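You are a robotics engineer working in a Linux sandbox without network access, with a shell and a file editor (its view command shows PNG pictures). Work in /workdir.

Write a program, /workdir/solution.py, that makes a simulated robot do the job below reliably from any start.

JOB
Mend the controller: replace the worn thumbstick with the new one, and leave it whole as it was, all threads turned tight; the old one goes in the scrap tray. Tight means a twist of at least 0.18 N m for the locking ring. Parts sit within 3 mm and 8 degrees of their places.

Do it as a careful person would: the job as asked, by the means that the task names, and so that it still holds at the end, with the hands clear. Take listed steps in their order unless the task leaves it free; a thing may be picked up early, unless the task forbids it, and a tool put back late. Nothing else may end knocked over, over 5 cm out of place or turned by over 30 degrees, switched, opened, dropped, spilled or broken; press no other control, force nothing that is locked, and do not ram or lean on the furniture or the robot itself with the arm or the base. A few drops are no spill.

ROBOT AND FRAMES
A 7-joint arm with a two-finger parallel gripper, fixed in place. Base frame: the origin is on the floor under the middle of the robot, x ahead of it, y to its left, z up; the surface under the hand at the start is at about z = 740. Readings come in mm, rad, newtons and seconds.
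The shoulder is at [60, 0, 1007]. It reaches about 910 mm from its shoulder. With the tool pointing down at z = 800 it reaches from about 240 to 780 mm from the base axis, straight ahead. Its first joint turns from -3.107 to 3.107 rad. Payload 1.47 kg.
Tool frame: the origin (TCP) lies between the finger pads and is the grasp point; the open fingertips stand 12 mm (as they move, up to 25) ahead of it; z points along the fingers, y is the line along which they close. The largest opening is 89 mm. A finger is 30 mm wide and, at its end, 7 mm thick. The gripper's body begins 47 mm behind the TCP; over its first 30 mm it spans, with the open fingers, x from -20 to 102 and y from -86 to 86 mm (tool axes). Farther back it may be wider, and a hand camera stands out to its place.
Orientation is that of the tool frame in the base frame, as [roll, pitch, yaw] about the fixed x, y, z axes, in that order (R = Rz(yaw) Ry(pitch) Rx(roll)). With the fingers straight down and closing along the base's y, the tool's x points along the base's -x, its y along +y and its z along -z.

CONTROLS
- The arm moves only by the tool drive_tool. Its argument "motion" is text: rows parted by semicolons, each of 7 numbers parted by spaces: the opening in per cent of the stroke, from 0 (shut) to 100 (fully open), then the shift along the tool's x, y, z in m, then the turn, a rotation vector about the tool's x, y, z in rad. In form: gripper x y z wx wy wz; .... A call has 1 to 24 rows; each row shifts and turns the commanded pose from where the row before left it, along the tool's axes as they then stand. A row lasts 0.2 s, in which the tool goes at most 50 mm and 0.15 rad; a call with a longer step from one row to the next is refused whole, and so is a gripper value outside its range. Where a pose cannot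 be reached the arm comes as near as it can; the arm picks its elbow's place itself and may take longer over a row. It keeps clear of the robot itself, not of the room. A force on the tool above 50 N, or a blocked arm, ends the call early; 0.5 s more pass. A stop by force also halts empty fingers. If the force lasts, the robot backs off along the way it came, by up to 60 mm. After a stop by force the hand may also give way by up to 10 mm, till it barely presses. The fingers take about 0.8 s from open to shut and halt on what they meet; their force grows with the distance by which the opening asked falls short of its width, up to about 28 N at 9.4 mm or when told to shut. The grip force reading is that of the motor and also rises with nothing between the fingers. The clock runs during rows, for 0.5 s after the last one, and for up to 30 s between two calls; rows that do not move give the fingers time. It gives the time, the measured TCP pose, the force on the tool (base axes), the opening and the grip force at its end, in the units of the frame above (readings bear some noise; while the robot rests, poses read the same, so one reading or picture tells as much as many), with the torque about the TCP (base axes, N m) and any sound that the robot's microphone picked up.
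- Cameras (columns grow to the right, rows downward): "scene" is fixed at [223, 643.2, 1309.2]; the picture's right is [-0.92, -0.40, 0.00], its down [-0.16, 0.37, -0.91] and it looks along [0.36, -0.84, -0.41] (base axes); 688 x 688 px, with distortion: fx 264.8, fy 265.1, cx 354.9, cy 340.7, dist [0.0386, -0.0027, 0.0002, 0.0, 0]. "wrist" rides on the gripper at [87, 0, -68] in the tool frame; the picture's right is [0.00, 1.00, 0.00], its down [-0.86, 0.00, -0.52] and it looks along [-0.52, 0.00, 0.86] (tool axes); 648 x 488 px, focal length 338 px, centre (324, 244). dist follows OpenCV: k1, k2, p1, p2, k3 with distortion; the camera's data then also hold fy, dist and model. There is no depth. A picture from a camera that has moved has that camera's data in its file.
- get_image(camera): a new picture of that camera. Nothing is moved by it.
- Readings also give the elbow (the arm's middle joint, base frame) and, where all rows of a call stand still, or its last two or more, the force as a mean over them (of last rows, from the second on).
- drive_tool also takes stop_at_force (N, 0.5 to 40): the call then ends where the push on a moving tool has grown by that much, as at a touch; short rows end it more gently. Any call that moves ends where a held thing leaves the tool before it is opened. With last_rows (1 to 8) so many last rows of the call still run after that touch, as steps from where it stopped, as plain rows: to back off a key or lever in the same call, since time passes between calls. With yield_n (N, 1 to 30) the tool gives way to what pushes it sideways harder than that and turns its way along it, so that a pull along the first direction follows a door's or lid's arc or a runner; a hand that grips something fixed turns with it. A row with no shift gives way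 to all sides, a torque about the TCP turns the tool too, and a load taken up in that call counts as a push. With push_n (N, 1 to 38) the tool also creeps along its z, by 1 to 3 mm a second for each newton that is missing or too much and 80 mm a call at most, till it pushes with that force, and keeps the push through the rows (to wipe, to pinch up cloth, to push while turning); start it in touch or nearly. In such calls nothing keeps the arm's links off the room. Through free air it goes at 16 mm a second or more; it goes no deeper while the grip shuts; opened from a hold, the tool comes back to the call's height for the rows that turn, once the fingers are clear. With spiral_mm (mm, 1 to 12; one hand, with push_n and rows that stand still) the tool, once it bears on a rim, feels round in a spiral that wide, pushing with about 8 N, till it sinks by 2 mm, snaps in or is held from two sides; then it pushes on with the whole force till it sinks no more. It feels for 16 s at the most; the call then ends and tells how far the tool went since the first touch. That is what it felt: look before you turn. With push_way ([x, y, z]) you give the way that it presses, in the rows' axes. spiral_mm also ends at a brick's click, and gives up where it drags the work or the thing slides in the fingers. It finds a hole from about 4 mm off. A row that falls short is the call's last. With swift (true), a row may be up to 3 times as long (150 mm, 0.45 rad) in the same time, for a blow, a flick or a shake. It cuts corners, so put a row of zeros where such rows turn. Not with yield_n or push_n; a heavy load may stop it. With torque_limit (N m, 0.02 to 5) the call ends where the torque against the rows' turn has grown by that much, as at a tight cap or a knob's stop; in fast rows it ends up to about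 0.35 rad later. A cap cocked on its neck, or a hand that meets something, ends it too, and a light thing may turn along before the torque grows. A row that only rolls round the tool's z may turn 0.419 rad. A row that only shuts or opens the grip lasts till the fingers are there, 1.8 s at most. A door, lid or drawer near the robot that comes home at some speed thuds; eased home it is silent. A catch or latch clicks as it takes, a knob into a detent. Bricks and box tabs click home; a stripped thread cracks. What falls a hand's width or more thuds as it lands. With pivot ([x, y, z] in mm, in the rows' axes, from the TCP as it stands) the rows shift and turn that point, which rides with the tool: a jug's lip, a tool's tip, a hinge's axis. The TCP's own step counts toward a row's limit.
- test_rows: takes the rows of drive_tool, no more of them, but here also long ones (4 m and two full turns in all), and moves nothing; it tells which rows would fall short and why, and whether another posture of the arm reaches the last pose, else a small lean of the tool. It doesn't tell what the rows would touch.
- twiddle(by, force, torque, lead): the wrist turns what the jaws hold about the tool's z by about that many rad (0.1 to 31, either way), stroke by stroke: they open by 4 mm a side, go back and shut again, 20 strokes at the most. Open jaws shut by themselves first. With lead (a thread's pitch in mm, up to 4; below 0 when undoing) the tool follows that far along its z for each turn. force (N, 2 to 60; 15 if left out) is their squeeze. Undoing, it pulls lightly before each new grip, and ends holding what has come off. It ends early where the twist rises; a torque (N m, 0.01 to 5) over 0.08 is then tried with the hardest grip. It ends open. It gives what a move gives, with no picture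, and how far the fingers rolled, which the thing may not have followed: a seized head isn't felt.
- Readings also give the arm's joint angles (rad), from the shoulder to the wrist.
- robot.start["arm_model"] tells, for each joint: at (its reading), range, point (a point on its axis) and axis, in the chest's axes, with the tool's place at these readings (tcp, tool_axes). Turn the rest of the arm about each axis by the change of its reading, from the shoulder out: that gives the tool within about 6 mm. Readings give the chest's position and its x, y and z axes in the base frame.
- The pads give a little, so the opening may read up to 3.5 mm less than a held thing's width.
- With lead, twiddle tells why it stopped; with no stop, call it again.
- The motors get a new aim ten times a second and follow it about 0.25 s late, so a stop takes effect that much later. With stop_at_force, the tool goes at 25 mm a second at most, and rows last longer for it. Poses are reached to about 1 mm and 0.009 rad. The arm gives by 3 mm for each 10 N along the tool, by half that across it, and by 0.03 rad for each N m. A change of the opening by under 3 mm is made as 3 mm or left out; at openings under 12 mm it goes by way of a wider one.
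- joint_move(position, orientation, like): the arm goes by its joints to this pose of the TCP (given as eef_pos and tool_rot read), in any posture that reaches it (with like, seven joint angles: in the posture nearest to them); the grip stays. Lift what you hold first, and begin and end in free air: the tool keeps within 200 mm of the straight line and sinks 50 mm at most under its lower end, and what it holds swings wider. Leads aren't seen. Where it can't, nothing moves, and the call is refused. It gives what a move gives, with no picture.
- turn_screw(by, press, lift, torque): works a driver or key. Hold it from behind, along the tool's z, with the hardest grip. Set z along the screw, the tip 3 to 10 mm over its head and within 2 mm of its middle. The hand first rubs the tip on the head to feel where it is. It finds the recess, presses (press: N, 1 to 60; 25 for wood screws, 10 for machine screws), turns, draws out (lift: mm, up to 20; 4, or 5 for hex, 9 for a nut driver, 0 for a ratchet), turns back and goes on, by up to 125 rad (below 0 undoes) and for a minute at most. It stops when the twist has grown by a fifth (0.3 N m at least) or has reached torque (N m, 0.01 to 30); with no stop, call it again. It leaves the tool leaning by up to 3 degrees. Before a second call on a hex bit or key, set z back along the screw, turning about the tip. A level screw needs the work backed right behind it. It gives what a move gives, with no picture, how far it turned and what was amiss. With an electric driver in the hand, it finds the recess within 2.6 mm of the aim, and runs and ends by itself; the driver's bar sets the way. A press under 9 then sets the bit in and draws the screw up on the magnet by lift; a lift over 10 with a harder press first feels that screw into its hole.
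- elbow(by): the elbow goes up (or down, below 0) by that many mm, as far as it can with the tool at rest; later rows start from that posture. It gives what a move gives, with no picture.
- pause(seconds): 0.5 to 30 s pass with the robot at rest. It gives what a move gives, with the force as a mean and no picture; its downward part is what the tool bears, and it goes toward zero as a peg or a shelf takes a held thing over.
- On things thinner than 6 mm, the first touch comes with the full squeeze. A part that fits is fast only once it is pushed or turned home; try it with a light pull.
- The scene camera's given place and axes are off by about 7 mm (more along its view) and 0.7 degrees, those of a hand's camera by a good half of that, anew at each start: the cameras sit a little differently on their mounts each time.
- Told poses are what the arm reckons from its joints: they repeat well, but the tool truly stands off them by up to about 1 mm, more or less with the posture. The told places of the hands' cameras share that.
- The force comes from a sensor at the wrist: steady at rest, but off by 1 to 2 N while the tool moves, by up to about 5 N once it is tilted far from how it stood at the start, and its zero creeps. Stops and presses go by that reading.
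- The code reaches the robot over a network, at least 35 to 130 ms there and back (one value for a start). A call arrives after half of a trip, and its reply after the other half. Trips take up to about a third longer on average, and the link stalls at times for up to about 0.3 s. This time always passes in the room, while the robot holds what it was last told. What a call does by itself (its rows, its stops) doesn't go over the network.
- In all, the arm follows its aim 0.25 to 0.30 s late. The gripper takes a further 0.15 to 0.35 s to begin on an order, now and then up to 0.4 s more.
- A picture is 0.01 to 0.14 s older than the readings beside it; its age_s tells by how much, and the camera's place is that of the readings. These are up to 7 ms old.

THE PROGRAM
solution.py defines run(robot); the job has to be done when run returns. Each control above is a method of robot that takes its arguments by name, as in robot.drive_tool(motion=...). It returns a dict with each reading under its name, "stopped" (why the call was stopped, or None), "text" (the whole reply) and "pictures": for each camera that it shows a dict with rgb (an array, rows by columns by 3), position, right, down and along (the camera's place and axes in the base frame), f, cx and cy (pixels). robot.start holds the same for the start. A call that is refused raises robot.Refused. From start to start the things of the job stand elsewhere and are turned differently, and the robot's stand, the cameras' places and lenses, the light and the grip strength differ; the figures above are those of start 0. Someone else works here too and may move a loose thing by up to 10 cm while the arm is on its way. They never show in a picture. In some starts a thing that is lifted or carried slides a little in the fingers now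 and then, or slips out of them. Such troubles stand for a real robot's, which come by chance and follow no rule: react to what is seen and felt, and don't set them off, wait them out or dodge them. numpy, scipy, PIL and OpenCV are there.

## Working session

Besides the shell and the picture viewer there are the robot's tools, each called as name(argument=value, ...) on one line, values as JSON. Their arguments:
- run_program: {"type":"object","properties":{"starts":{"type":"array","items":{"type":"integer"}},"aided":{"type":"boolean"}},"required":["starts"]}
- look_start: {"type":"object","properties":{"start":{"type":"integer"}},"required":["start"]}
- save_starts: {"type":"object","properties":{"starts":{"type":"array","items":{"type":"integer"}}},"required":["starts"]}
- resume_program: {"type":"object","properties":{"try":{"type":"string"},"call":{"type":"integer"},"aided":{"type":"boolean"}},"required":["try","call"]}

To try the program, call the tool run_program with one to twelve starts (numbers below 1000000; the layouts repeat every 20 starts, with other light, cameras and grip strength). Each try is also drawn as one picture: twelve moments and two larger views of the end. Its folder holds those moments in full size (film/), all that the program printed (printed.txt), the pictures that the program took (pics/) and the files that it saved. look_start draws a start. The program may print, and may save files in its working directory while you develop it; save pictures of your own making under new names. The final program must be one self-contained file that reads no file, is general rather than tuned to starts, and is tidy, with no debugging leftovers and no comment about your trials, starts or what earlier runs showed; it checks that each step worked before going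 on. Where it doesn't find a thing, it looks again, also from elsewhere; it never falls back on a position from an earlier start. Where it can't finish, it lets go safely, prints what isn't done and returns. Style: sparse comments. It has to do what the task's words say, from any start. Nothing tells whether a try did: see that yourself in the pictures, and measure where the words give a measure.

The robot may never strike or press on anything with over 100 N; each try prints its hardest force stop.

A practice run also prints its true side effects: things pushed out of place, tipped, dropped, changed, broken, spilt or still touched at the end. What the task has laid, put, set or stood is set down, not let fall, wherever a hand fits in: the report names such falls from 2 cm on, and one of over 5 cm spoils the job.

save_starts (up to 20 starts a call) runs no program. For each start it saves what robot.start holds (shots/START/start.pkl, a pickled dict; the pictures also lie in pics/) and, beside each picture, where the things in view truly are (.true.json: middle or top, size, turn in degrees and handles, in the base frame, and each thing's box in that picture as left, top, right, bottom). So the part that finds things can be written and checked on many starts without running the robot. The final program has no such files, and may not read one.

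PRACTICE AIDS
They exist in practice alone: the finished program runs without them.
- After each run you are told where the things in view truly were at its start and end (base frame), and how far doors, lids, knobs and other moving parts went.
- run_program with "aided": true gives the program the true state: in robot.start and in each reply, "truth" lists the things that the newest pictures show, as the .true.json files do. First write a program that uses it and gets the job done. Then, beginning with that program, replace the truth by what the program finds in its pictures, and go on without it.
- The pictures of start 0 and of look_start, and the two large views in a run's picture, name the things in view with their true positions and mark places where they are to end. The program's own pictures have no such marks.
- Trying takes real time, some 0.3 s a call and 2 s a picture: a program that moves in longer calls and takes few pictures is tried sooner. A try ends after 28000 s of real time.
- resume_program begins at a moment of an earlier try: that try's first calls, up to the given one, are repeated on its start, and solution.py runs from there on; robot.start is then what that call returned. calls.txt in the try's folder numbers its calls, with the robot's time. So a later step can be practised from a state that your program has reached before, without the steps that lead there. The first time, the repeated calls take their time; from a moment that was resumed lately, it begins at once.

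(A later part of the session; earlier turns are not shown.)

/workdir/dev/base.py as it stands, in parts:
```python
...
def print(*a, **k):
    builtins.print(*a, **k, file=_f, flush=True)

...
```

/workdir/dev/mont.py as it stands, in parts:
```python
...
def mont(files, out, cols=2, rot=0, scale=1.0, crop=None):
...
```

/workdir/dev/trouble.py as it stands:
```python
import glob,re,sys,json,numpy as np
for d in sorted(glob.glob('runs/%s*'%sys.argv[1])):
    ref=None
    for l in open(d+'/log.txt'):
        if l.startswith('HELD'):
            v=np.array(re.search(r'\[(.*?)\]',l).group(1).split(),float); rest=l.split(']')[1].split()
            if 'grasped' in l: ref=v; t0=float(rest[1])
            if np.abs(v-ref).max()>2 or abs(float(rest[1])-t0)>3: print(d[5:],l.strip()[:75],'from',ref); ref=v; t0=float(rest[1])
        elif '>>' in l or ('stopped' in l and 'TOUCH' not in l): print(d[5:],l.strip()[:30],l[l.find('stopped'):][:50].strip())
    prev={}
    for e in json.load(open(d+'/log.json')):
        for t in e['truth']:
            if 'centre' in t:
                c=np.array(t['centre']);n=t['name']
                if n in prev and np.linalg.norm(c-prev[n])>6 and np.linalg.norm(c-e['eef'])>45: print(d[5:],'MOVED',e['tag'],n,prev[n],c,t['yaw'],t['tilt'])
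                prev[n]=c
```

run_program(starts=[29,49,20,22,23,25,26,28,30,33,34,35], aided=true)

```text
start 29: the program ran to its end; ended at 193 s after 144 calls; force stops 0; side effects: none; picture: runs/016_start29/film.png
truly, at the start (base frame, mm): new thumbstick middle [569.0, 348.0, 759.0], turned -57.0 degrees; face plate middle [625.0, 100.0, 784.0], turned -90.0 degrees; locking ring middle [625.0, 100.0, 777.0], turned -90.0 degrees; worn thumbstick middle [630.0, 100.0, 785.0], turned -90.0 degrees; scrap tray top [625.0, -120.0, 744.0], turned -90.0 degrees; spares tray middle [569.0, 348.0, 746.0], turned -63.0 degrees
truly, at the end (base frame, mm): new thumbstick middle [630.0, 100.0, 785.0], turned -89.0 degrees; face plate middle [625.0, 100.0, 784.0], turned -89.0 degrees; locking ring middle [625.0, 100.0, 781.0], turned -33.0 degrees; worn thumbstick middle [626.0, -120.0, 759.0], turned -89.0 degrees; scrap tray top [625.0, -120.0, 744.0], turned -90.0 degrees; controller body middle [587.0, 99.0, 763.0], turned -89.0 degrees; leaflet middle [796.0, 78.0, 873.0], turned -93.0 degrees; scrap tray middle [625.0, -120.0, 752.0], turned -90.0 degrees; spares tray middle [569.0, 348.0, 746.0], turned -63.0 degrees

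start 49: the program ran to its end; ended at 205 s after 144 calls; force stops 0; side effects: none; picture: runs/016_start49/film.png
truly, at the start (base frame, mm): new thumbstick middle [569.0, 348.0, 759.0], turned -57.0 degrees; face plate middle [625.0, 100.0, 784.0], turned -90.0 degrees; locking ring middle [625.0, 100.0, 777.0], turned -90.0 degrees; worn thumbstick middle [630.0, 100.0, 785.0], turned -90.0 degrees; scrap tray top [625.0, -120.0, 744.0], turned -90.0 degrees; scrap tray middle [625.0, -120.0, 752.0], turned -90.0 degrees; controller body middle [587.0, 100.0, 763.0], turned -90.0 degrees; leaflet middle [796.0, 78.0, 873.0], turned -93.0 degrees
truly, at the end (base frame, mm): new thumbstick middle [629.0, 101.0, 785.0], turned -89.0 degrees; face plate middle [624.0, 101.0, 784.0], turned -89.0 degrees; locking ring middle [624.0, 101.0, 781.0], turned -33.0 degrees; worn thumbstick middle [625.0, -120.0, 759.0], turned -89.0 degrees; scrap tray top [625.0, -120.0, 744.0], turned -90.0 degrees; controller body middle [586.0, 100.0, 763.0], turned -89.0 degrees; leaflet middle [796.0, 78.0, 873.0], turned -93.0 degrees; scrap tray middle [625.0, -120.0, 752.0], turned -90.0 degrees; spares tray middle [569.0, 348.0, 746.0], turned -63.0 degrees

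start 20: the program ran to its end; ended at 190 s after 144 calls; force stops 0; side effects: none; picture: runs/016_start20/film.png
truly, at the start (base frame, mm): new thumbstick middle [528.0, 260.0, 759.0], turned -98.0 degrees; face plate middle [625.0, 150.0, 784.0], turned -90.0 degrees; locking ring middle [625.0, 150.0, 777.0], turned -90.0 degrees; worn thumbstick middle [630.0, 150.0, 785.0], turned -90.0 degrees; scrap tray top [625.0, -70.0, 744.0], turned -90.0 degrees; spares tray middle [528.0, 260.0, 746.0], turned -104.0 degrees
truly, at the end (base frame, mm): new thumbstick middle [630.0, 150.0, 785.0], turned -90.0 degrees; face plate middle [625.0, 150.0, 784.0], turned -90.0 degrees; locking ring middle [625.0, 151.0, 785.0], turned -33.0 degrees; worn thumbstick middle [624.0, -70.0, 759.0], turned -89.0 degrees; scrap tray top [625.0, -70.0, 744.0], turned -90.0 degrees; controller body middle [587.0, 149.0, 763.0], turned -89.0 degrees; spares tray middle [528.0, 260.0, 746.0], turned -104.0 degrees; leaflet middle [859.0, 93.0, 873.0], turned -96.0 degrees; scrap tray middle [625.0, -70.0, 752.0], turned -90.0 degrees

start 22: the program ran to its end; ended at 200 s after 144 calls; force stops 0; side effects: none; picture: runs/016_start22/film.png
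truly, at the start (base frame, mm): new thumbstick middle [614.0, 376.0, 759.0], turned -75.0 degrees; face plate middle [725.0, 200.0, 784.0], turned -90.0 degrees; locking ring middle [725.0, 200.0, 777.0], turned -90.0 degrees; worn thumbstick middle [730.0, 200.0, 785.0], turned -90.0 degrees; scrap tray top [725.0, -20.0, 744.0], turned -90.0 degrees
truly, at the end (base frame, mm): new thumbstick middle [729.0, 199.0, 785.0], turned -91.0 degrees; face plate middle [725.0, 199.0, 784.0], turned -91.0 degrees; locking ring middle [725.0, 199.0, 781.0], turned -33.0 degrees; worn thumbstick middle [725.0, -20.0, 759.0], turned -82.0 degrees; scrap tray top [725.0, -20.0, 744.0], turned -90.0 degrees; controller body middle [687.0, 200.0, 763.0], turned -91.0 degrees; leaflet middle [946.0, 143.0, 873.0], turned -77.0 degrees; spares tray middle [614.0, 376.0, 746.0], turned -81.0 degrees; scrap tray middle [725.0, -20.0, 752.0], turned -90.0 degrees

start 23: the program ran to its end; ended at 201 s after 144 calls; force stops 0; side effects: none; picture: runs/016_start23/film.png
truly, at the start (base frame, mm): new thumbstick middle [561.0, 423.0, 759.0], turned -117.0 degrees; face plate middle [625.0, 200.0, 784.0], turned -90.0 degrees; locking ring middle [625.0, 200.0, 777.0], turned -90.0 degrees; worn thumbstick middle [630.0, 200.0, 785.0], turned -90.0 degrees; scrap tray top [625.0, -20.0, 744.0], turned -90.0 degrees
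truly, at the end (base frame, mm): new thumbstick middle [629.0, 201.0, 785.0], turned -89.0 degrees; face plate middle [623.0, 201.0, 784.0], turned -89.0 degrees; locking ring middle [623.0, 201.0, 785.0], turned -34.0 degrees; worn thumbstick middle [625.0, -20.0, 759.0], turned -89.0 degrees; scrap tray top [625.0, -20.0, 744.0], turned -90.0 degrees; controller body middle [586.0, 200.0, 763.0], turned -89.0 degrees; leaflet middle [815.0, 169.0, 873.0], turned -92.0 degrees; scrap tray middle [625.0, -20.0, 752.0], turned -90.0 degrees; spares tray middle [561.0, 423.0, 746.0], turned -123.0 degrees

start 25: the program ran to its end; ended at 205 s after 144 calls; force stops 0; side effects: none; picture: runs/016_start25/film.png
truly, at the start (base frame, mm): new thumbstick middle [601.0, 295.0, 759.0], turned -51.0 degrees; face plate middle [675.0, 150.0, 784.0], turned -90.0 degrees; locking ring middle [675.0, 150.0, 777.0], turned -90.0 degrees; worn thumbstick middle [680.0, 150.0, 785.0], turned -90.0 degrees; scrap tray top [675.0, -70.0, 744.0], turned -90.0 degrees; spares tray middle [601.0, 295.0, 746.0], turned -57.0 degrees; controller body middle [637.0, 150.0, 763.0], turned -90.0 degrees
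truly, at the end (base frame, mm): new thumbstick middle [681.0, 151.0, 785.0], turned -89.0 degrees; face plate middle [675.0, 151.0, 784.0], turned -89.0 degrees; locking ring middle [675.0, 151.0, 781.0], turned -33.0 degrees; worn thumbstick middle [679.0, 71.0, 755.0], turned -83.0 degrees; scrap tray top [675.0, -70.0, 744.0], turned -90.0 degrees; controller body middle [637.0, 150.0, 763.0], turned -89.0 degrees; leaflet middle [864.0, 158.0, 873.0], turned -91.0 degrees; spares tray middle [601.0, 295.0, 746.0], turned -57.0 degrees; scrap tray middle [675.0, -70.0, 752.0], turned -90.0 degrees

start 26: the program ran to its end; ended at 194 s after 144 calls; force stops 0; side effects: none; picture: runs/016_start26/film.png
truly, at the start (base frame, mm): new thumbstick middle [606.0, 436.0, 759.0], turned -118.0 degrees; face plate middle [625.0, 200.0, 784.0], turned -90.0 degrees; locking ring middle [625.0, 200.0, 777.0], turned -90.0 degrees; worn thumbstick middle [630.0, 200.0, 785.0], turned -90.0 degrees; scrap tray top [625.0, -20.0, 744.0], turned -90.0 degrees; spares tray middle [606.0, 436.0, 746.0], turned -124.0 degrees; controller body middle [587.0, 200.0, 763.0], turned -90.0 degrees
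truly, at the end (base frame, mm): new thumbstick middle [629.0, 201.0, 785.0], turned -90.0 degrees; face plate middle [624.0, 201.0, 784.0], turned -90.0 degrees; locking ring middle [624.0, 200.0, 781.0], turned -30.0 degrees; worn thumbstick middle [626.0, -19.0, 759.0], turned -90.0 degrees; scrap tray top [625.0, -20.0, 744.0], turned -90.0 degrees; controller body middle [586.0, 200.0, 763.0], turned -89.0 degrees; leaflet middle [844.0, 252.0, 873.0], turned -86.0 degrees; scrap tray middle [625.0, -20.0, 752.0], turned -90.0 degrees; spares tray middle [606.0, 436.0, 746.0], turned -124.0 degrees

start 28: the program ran to its end; ended at 197 s after 144 calls; force stops 0; side effects: none; picture: runs/016_start28/film.png
truly, at the start (base frame, mm): new thumbstick middle [606.0, 402.0, 759.0], turned -110.0 degrees; face plate middle [625.0, 200.0, 784.0], turned -90.0 degrees; locking ring middle [625.0, 200.0, 777.0], turned -90.0 degrees; worn thumbstick middle [630.0, 200.0, 785.0], turned -90.0 degrees; scrap tray top [625.0, -20.0, 744.0], turned -90.0 degrees; controller body middle [587.0, 200.0, 763.0], turned -90.0 degrees; spares tray middle [606.0, 402.0, 746.0], turned -116.0 degrees; scrap tray middle [625.0, -20.0, 752.0], turned -90.0 degrees; leaflet middle [793.0, 270.0, 873.0], turned -96.0 degrees
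truly, at the end (base frame, mm): new thumbstick middle [630.0, 200.0, 785.0], turned -89.0 degrees; face plate middle [625.0, 200.0, 784.0], turned -89.0 degrees; locking ring middle [625.0, 200.0, 781.0], turned -33.0 degrees; worn thumbstick middle [625.0, -20.0, 759.0], turned -89.0 degrees; scrap tray top [625.0, -20.0, 744.0], turned -90.0 degrees; controller body middle [587.0, 200.0, 763.0], turned -90.0 degrees; leaflet middle [793.0, 270.0, 873.0], turned -96.0 degrees; spares tray middle [606.0, 402.0, 746.0], turned -116.0 degrees; scrap tray middle [625.0, -20.0, 752.0], turned -90.0 degrees

start 30: the program ran to its end; ended at 188 s after 144 calls; force stops 0; side effects: none; picture: runs/016_start30/film.png
truly, at the start (base frame, mm): new thumbstick middle [617.0, 335.0, 759.0], turned -74.0 degrees; face plate middle [625.0, 100.0, 784.0], turned -90.0 degrees; locking ring middle [625.0, 100.0, 777.0], turned -90.0 degrees; worn thumbstick middle [630.0, 100.0, 785.0], turned -90.0 degrees; scrap tray top [625.0, -120.0, 744.0], turned -90.0 degrees; controller body middle [587.0, 100.0, 763.0], turned -90.0 degrees
truly, at the end (base frame, mm): new thumbstick middle [629.0, 100.0, 785.0], turned -89.0 degrees; face plate middle [624.0, 100.0, 784.0], turned -88.0 degrees; locking ring middle [624.0, 100.0, 781.0], turned -33.0 degrees; worn thumbstick middle [625.0, -120.0, 759.0], turned -89.0 degrees; scrap tray top [625.0, -120.0, 744.0], turned -90.0 degrees; controller body middle [586.0, 99.0, 763.0], turned -89.0 degrees; scrap tray middle [625.0, -120.0, 752.0], turned -90.0 degrees; leaflet middle [869.0, 58.0, 873.0], turned -78.0 degrees; spares tray middle [617.0, 335.0, 746.0], turned -80.0 degrees

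start 33: the program ran to its end; ended at 205 s after 144 calls; force stops 0; side effects: none; picture: runs/016_start33/film.png
truly, at the start (base frame, mm): new thumbstick middle [669.0, 284.0, 759.0], turned -89.0 degrees; face plate middle [675.0, 150.0, 784.0], turned -90.0 degrees; locking ring middle [675.0, 150.0, 777.0], turned -90.0 degrees; worn thumbstick middle [680.0, 150.0, 785.0], turned -90.0 degrees; scrap tray top [675.0, -70.0, 744.0], turned -90.0 degrees; controller body middle [637.0, 150.0, 763.0], turned -90.0 degrees; scrap tray middle [675.0, -70.0, 752.0], turned -90.0 degrees; spares tray middle [669.0, 284.0, 746.0], turned -95.0 degrees
truly, at the end (base frame, mm): new thumbstick middle [680.0, 152.0, 785.0], turned -88.0 degrees; face plate middle [676.0, 152.0, 784.0], turned -88.0 degrees; locking ring middle [675.0, 151.0, 781.0], turned -33.0 degrees; worn thumbstick middle [675.0, -70.0, 759.0], turned -89.0 degrees; scrap tray top [675.0, -70.0, 744.0], turned -90.0 degrees; controller body middle [638.0, 150.0, 763.0], turned -88.0 degrees; spares tray middle [669.0, 284.0, 746.0], turned -95.0 degrees; leaflet middle [893.0, 173.0, 873.0], turned -106.0 degrees; scrap tray middle [675.0, -70.0, 752.0], turned -90.0 degrees

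start 34: the program ran to its end; ended at 209 s after 144 calls; force stops 0; side effects: none; picture: runs/016_start34/film.png
truly, at the start (base frame, mm): new thumbstick middle [670.0, 332.0, 759.0], turned -78.0 degrees; face plate middle [675.0, 200.0, 784.0], turned -90.0 degrees; locking ring middle [675.0, 200.0, 777.0], turned -90.0 degrees; worn thumbstick middle [680.0, 200.0, 785.0], turned -90.0 degrees; scrap tray top [675.0, -20.0, 744.0], turned -90.0 degrees; spares tray middle [670.0, 332.0, 746.0], turned -84.0 degrees; controller body middle [637.0, 200.0, 763.0], turned -90.0 degrees
truly, at the end (base frame, mm): new thumbstick middle [679.0, 200.0, 785.0], turned -90.0 degrees; face plate middle [674.0, 199.0, 784.0], turned -90.0 degrees; locking ring middle [674.0, 199.0, 781.0], turned -33.0 degrees; worn thumbstick middle [675.0, -21.0, 759.0], turned -90.0 degrees; scrap tray top [675.0, -20.0, 744.0], turned -90.0 degrees; controller body middle [636.0, 199.0, 763.0], turned -90.0 degrees; spares tray middle [670.0, 332.0, 746.0], turned -84.0 degrees; leaflet middle [854.0, 250.0, 873.0], turned -94.0 degrees; scrap tray middle [675.0, -20.0, 752.0], turned -90.0 degrees

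start 35: the program ran to its end; ended at 196 s after 144 calls; force stops 0; side effects: none; picture: runs/016_start35/film.png
truly, at the start (base frame, mm): new thumbstick middle [525.0, 412.0, 759.0], turned -80.0 degrees; face plate middle [625.0, 200.0, 784.0], turned -90.0 degrees; locking ring middle [625.0, 200.0, 777.0], turned -90.0 degrees; worn thumbstick middle [630.0, 200.0, 785.0], turned -90.0 degrees; scrap tray top [625.0, -20.0, 744.0], turned -90.0 degrees; scrap tray middle [625.0, -20.0, 752.0], turned -90.0 degrees
truly, at the end (base frame, mm): new thumbstick middle [631.0, 200.0, 785.0], turned -90.0 degrees; face plate middle [626.0, 200.0, 784.0], turned -89.0 degrees; locking ring middle [626.0, 200.0, 781.0], turned -34.0 degrees; worn thumbstick middle [625.0, -20.0, 759.0], turned -88.0 degrees; scrap tray top [625.0, -20.0, 744.0], turned -90.0 degrees; controller body middle [588.0, 199.0, 763.0], turned -89.0 degrees; leaflet middle [800.0, 302.0, 873.0], turned -90.0 degrees; scrap tray middle [625.0, -20.0, 752.0], turned -90.0 degrees; spares tray middle [525.0, 412.0, 746.0], turned -86.0 degrees
```

```bash
cd /workdir; python3 dev/trouble.py 016
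```

```text
016_start25 go t 136.2 [676.7, 19.6, 844.2 stopped in row 6: the held thing left the tool; th
016_start25 HELD carried worn thumbstick [51.2  2.5 89.3] -83.0 0 w 0.0 None from [ 0.3 -0.3 29.6]
016_start25 HELD over worn thumbstick [141.    4.1  47.2] -83.0 0 w 0.0 None from [51.2  2.5 89.3]
016_start25 HELD set worn thumbstick [140.9   4.3  27.8] -83.0 0 w 0.0 None from [141.    4.1  47.2]
016_start25 MOVED carried worn thumbstick [680. 150. 815.] [679.  71. 755.] -83.0 0
```

```bash
cd /workdir; ls; cat dev/base.py; cat dev/e11.py; cat dev/mont.py; cat dev/last.sh; cat dev/trouble.py
```

```text
dev
pics
runs
shots
solution.py
start0
import numpy as np, cv2, time
from scipy.spatial.transform import Rotation as Ro
np.set_printoptions(precision=2, suppress=True)
import builtins
_f = open('log.txt', 'w')
def print(*a, **k):
    builtins.print(*a, **k, file=_f, flush=True)

def down(yaw=0.0):
    return Ro.from_euler('xyz', [np.pi, 0, np.pi + yaw]).as_matrix()

class Arm:
    def __init__(self, robot):
        self.r = robot
        self.last = robot.start
        self.sync()
        self.g = min(100, robot.start['gripper_width'] / 0.888)
    def sync(self):
        self.p, self.R = self.meas()
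    def meas(self):
        return np.array(self.last['eef_pos'], float), Ro.from_euler('xyz', self.last['tool_rot']).as_matrix()
    def note(self, res, tag=''):
        self.last = res
        print(tag, 't', res['time'], res['eef_pos'], res['tool_rot'], 'F', res.get('mean force', res['ft_force']), 'T', res['ft_torque'], 'w', res['gripper_width'], 'gf', res['grasp_force'], (res['stopped'] or '')[:200].replace('the force on the tool changed by as much as was asked; the commanded pose now lies on the row\'s line, as far along as the tool got','TOUCH'))
        for l in res['text'].split('\n'):
            if l.split(':')[0] not in ('time','eef_pos','tool_rot','ft_force','ft_torque','gripper_width','grasp_force','joint angles','elbow','chest position','chest axes',"joints allow a turn about the tool's z of") and not l.startswith('truth') and l != res['stopped']:
                print('      >>', l[:300]) if not l.startswith('mean') else 0
        return res
    def truth(self):
        for t in self.last.get('truth') or []:
            if 'centre' in t and t['name'] not in ('leaflet', 'scrap tray', 'spares tray') and 'grip' not in t['name'] and 'strap' not in t['name']:
                print('  |', t['name'][:5], *map(int,t['centre']), int(t['yaw']), t['tilt'], end='')
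        print()
    def jm(self, p, R):
        az = np.arctan2(p[1], p[0]-60)
        yaw = np.arctan2(-R[1,0], -R[0,0])
        q7 = (az - yaw) % (2*np.pi) - np.pi
        self.note(self.r.joint_move(position=list(map(float,p)), orientation=list(Ro.from_matrix(R).as_euler('xyz')), like=[az, 0.3, 0, 1.5, 0, 1.2, q7]), 'jm')
        self.p, self.R = np.array(p, float), R
    def go(self, p=None, R=None, g=None, step=40, rstep=0.13, tail=0, tag='go', **kw):
        p0, R0 = self.p, self.R
        p = p0 if p is None else np.array(p, float)
        R = R0 if R is None else R
        if g is not None: self.g = g
        rv = Ro.from_matrix(R0.T @ R).as_rotvec()
        if np.linalg.norm(p - p0) > 0.05 or np.hypot(rv[0], rv[1]) > 1e-4: rstep = min(rstep, 0.14)
        n = max(1, int(np.ceil(max(np.linalg.norm(p - p0) / step, np.linalg.norm(rv) / rstep))))
        rows = []
        pc, Rc = p0.copy(), R0
        for i in range(1, n + 1):
            d = np.round(Rc.T @ (p0 + (p - p0) * i / n - pc) / 1000, 4)
            w = np.round(Ro.from_matrix(Rc.T @ R0 @ Ro.from_rotvec(rv * i / n).as_matrix()).as_rotvec(), 4)
            rows.append([self.g, *d, *w])
            pc = pc + Rc @ d * 1000
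            Rc = Rc @ Ro.from_rotvec(w).as_matrix()
        rows += [[self.g, 0, 0, 0, 0, 0, 0]] * tail
        self.p, self.R = pc, Rc
        for i in range(0, len(rows), 24):
            res = self.note(self.r.drive_tool(motion='; '.join(' '.join('%.4f' % v for v in r) for r in rows[i:i+24]), **kw), tag)
            if res['stopped']:
                self.sync()
                break
        if 'push_n' in kw: self.sync()
        return res
    def dz(self, d, **kw):
        return self.go(self.p + [0, 0, d], **kw)
    def pic(self, cam='wrist'):
        r = self.r.get_image(camera=cam)
        self.last = {**self.last, **r}
        self.truth()
        return r['pictures'][cam]
def run(robot):
    a = Arm(robot)
    W = {}
    def upd():
        for t in a.last.get('truth') or []:
            if 'centre' in t: W[t['name']] = t
            elif t['name'] == 'scrap tray': W['scrap'] = {'centre': t['top']}
    def pos(n): return np.array(W[n]['centre'], float)
    import json
    log = []
    def pic(tag, held=None):
        p = a.pic(); upd()
        log.append(dict(tag=tag, truth=a.last['truth'], eef=a.last['eef_pos'], rot=a.last['tool_rot'], w=a.last['gripper_width'], cam=list(p['position'])))
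        json.dump(log, open('log.json', 'w'))
        if held: inhand(tag, held)
    def inhand(tag, held):
        upd()
        p, R = a.meas()
        print('HELD', tag, held, np.round(R.T @ (pos(held) - p), 1), W[held]['yaw'], W[held]['tilt'], 'w', a.last['gripper_width'], a.last['stopped'])
    upd()
    W0 = dict(W)
    c = pos('locking ring')
    h = -np.pi/2
    R = down(h)
    a.jm([480, 330, 1030], R); pic('survey')
    a.go([520, 200, 980], R); pic('survey2')
    for yaw, z, dx in ((h, 880, 0), (h+1.05, 850, 0), (h-1.05, 850, 0), (h, 812, 0)):
        a.go([c[0], c[1], z], down(yaw), tail=2); pic('calib')
    hi, lo = h+1.05, h-1.05
    z = 798
    for k in range(7):
        a.go([c[0], c[1], z], down(lo), g=76)
        a.go(g=0, tag='shut')
        z += 0.6
        a.go([c[0], c[1], z], down(hi), tail=2, tag='turn')
        if k < 6: a.go(g=76, tag='open')
    def carry(name, to, Rto, zc=845):
        pic('grasped', name)
        a.go([a.p[0], a.p[1], zc], step=15); pic('lifted', name)
        a.go([to[0], to[1], zc], Rto, step=25); pic('carried', name)
        a.go([to[0], to[1], to[2] + 14], step=15); pic('over', name)
        a.go([to[0], to[1], to[2] - 5], step=1.5, stop_at_force=4, tag='set'); pic('set', name)
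    rs = [c[0]-130, c[1]-130]; ps = [c[0]-130, c[1]-250]
    carry('locking ring', [*rs, 765], R)
    a.go(g=78); a.dz(60); pic('ring on table')
    c = pos('face plate')
    a.go([c[0], c[1], 845], R, g=64); pic('plate on')
    a.go([c[0], c[1], 808], R); pic('plate pre'); a.go(g=0)
    carry('face plate', [*ps, 773], R)
    a.go(g=64); a.dz(60); pic('plate on table')
    s = pos('worn thumbstick')
    a.go([s[0], s[1], 845], R, g=40); pic('worn on')
    a.go([s[0], s[1], 814], R); pic('worn pre'); a.go(g=0)
    carry('worn thumbstick', [*pos('scrap')[:2], 788], R)
    a.go(g=40); a.dz(60); pic('worn in tray')
    a.go([s[0], s[1], 845], R, g=80); pic('socket')
    a.go([s[0], s[1], 815], R, g=80); pic('socket')
    a.dz(30)
    n = pos('new thumbstick')
    yb = np.radians(W['controller body']['yaw'])
    if np.hypot(n[0]-60, n[1]) > 715:
        d = (n[:2] - [60, 0]); d = d / np.linalg.norm(d) * 690 + [60, 0]
        a.go([*d, 850], R, g=40); pic('new far')
        return
    R2 = down(np.radians(W['new thumbstick']['yaw']))
    a.go([n[0], n[1], 845], R2, g=40); pic('new')
    n = pos('new thumbstick'); R2 = down(np.radians(W['new thumbstick']['yaw']))
    a.go([n[0], n[1], 845], R2); a.go([n[0], n[1], 788], R2); pic('new pre'); a.go(g=0)
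    carry('new thumbstick', [s[0], s[1], 814], down(yb))
    a.go(g=40); a.dz(31); pic('new in')
    n = pos('face plate')
    a.go([n[0], n[1], 845], R, g=64); pic('plate on table')
    n = pos('face plate'); R2 = down(np.radians(W['face plate']['yaw']))
    a.go([n[0], n[1], 845], R2); a.go([n[0], n[1], 772.5], R2); pic('plate pre'); a.go(g=0)
    c = pos('new thumbstick') - [5, 0, 0]
    carry('face plate', [c[0], c[1], 808], down(yb))
    a.go(g=64); a.dz(37); pic('plate in')
    n = pos('locking ring')
    a.go([n[0], n[1], 845], R, g=78); pic('ring on table')
    n = pos('locking ring')
    a.go([n[0], n[1], 845], R); a.go([n[0], n[1], 766], R); pic('ring pre'); a.go(g=0)
    c = pos('face plate')
    carry('locking ring', [c[0], c[1], 801], R)
    a.go(g=78); a.dz(40); pic('ring in')
import sys
from PIL import Image
def mont(files, out, cols=2, rot=0, scale=1.0, crop=None):
    ims=[Image.open(f).convert('RGB') for f in files]
    if crop: ims=[i.crop(crop) for i in ims]
    ims=[i.rotate(rot,expand=True).resize((int(i.width*scale),int(i.height*scale)),Image.LANCZOS) for i in ims]
    w=max(i.width for i in ims);h=max(i.height for i in ims)
    W=Image.new('RGB',(w*cols,h*((len(ims)+cols-1)//cols)))
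    for k,i in enumerate(ims): W.paste(i,(w*(k%cols),h*(k//cols)))
    W.save(out)
#!/bin/bash
d=$(ls -d /workdir/runs/* | tail -1); echo $d; cat $d/printed.txt
import glob,re,sys,json,numpy as np
for d in sorted(glob.glob('runs/%s*'%sys.argv[1])):
    ref=None
    for l in open(d+'/log.txt'):
        if l.startswith('HELD'):
            v=np.array(re.search(r'\[(.*?)\]',l).group(1).split(),float); rest=l.split(']')[1].split()
            if 'grasped' in l: ref=v; t0=float(rest[1])
            if np.abs(v-ref).max()>2 or abs(float(rest[1])-t0)>3: print(d[5:],l.strip()[:75],'from',ref); ref=v; t0=float(rest[1])
        elif '>>' in l or ('stopped' in l and 'TOUCH' not in l): print(d[5:],l.strip()[:30],l[l.find('stopped'):][:50].strip())
    prev={}
    for e in json.load(open(d+'/log.json')):
        for t in e['truth']:
            if 'centre' in t:
                c=np.array(t['centre']);n=t['name']
                if n in prev and np.linalg.norm(c-prev[n])>6 and np.linalg.norm(c-e['eef'])>45: print(d[5:],'MOVED',e['tag'],n,prev[n],c,t['yaw'],t['tilt'])
                prev[n]=c
```

```bash
cd /workdir; ls runs; ls runs/016_start* -d | head -1 | xargs ls; ls shots/0 shots/0/pics; cat shots/0/pics/*scene*.true.json | head -80; cat shots/0/pics/*wrist.json
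```

```text
002_start0
003_start0
004_start0
005_start0
006_start0
007_start0
008_start0
009_start0
010_start0
011_start0
012_start0
013_start1
013_start10
013_start2
013_start3
013_start5
013_start6
013_start8
013_start9
014_start3
015_start10
015_start11
015_start13
015_start14
015_start15
015_start16
015_start18
015_start2
015_start5
015_start6
015_start8
015_start9
016_start20
016_start22
016_start23
016_start25
016_start26
016_start28
016_start29
016_start30
016_start33
016_start34
016_start35
016_start49
calls.txt
film
film.png
log.json
log.txt
pics
printed.txt
solution.py
shots/0:
pics
start.pkl

shots/0/pics:
000_scene.json
000_scene.png
000_scene.true.json
000_wrist.json
000_wrist.png
000_wrist.true.json
{"time_s": 0.0, "things": [{"name": "new thumbstick", "centre": [528.0, 260.0, 759.0], "size": [18.0, 18.0, 30.0], "yaw": -98.0, "tilt": 0, "foot_top_z": [744.0, 774.0], "box": [298, 462, 309, 477]}, {"name": "face plate", "centre": [625.0, 150.0, 784.0], "size": [49.0, 49.0, 18.0], "yaw": -90.0, "tilt": 0, "foot_top_z": [775.0, 793.0], "box": [287, 414, 303, 427]}, {"name": "locking ring", "centre": [625.0, 150.0, 777.0], "size": [57.0, 57.0, 13.0], "yaw": -90.0, "tilt": 0, "foot_top_z": [771.0, 783.0], "box": [285, 415, 305, 431]}, {"name": "worn thumbstick", "centre": [630.0, 150.0, 785.0], "size": [18.0, 18.0, 30.0], "yaw": -90.0, "tilt": 0, "foot_top_z": [770.0, 800.0], "box": [290, 414, 296, 420]}, {"name": "scrap tray", "top": [625.0, -70.0, 744.0], "size": [104.0, 84.0], "yaw": -90.0}, {"name": "scrap tray", "centre": [625.0, -70.0, 752.0], "size": [110.0, 90.0, 25.0], "yaw": -90.0, "tilt": 0, "foot_top_z": [740.0, 765.0], "box": [313, 377, 349, 403]}]}{"position": [373.7, -270.7, 1085.0], "right": [0.0014, 1.0, 0.0011], "down": [0.8567, -0.0018, 0.5158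], "along": [0.5158, 0.0002, -0.8567], "f": 338.2, "cx": 324.0, "cy": 244.0, "age_s": 0.032}
```

```bash
cd /workdir; mkdir -p tmp; python3 -c "
import sys,glob;sys.path.insert(0,'dev')
from mont import mont
f=sorted(glob.glob('runs/016_start20/pics/*wrist.png'))[1:]
mont([f[i] for i in (0,1,2,5)],'tmp/a.png',2)
mont([f[i] for i in (7,9,11,12,15,19)],'tmp/b.png',2)
mont([f[i] for i in (20,23,28,30,33,35)],'tmp/c.png',2)
"; ls runs/016_start20/pics | head; python3 -c "
import pickle;d=pickle.load(open('/workdir/shots/0/start.pkl','rb'));print(d.keys());print({k:(v if k!='rgb' else v.shape) for k,v in d['pictures']['scene'].items()})"
```

```text
000_scene.json
000_scene.png
000_wrist.json
000_wrist.png
002_wrist.json
002_wrist.png
004_wrist.json
004_wrist.png
007_wrist.json
007_wrist.png
dict_keys(['stopped', 'text', 'time', 'eef_pos', 'tool_rot', 'ft_force', 'ft_torque', 'gripper_width', 'grasp_force', 'joint angles', 'elbow', 'chest position', 'chest axes', 'pictures', 'arm_model'])
{'position': array([ 223. ,  643.2, 1309.2]), 'right': array([-0.9187, -0.395 ,  0.    ]), 'down': array([-0.1612,  0.3749, -0.9129]), 'along': array([ 0.3606, -0.8387, -0.4081]), 'f': 264.8, 'cx': 354.9, 'cy': 340.7, 'fy': 265.1, 'dist': array([ 0.0386, -0.0027,  0.0002,  0.    ,  0.    ]), 'model': 'radial', 'age_s': 0.064, 'rgb': (688, 688, 3)}
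```

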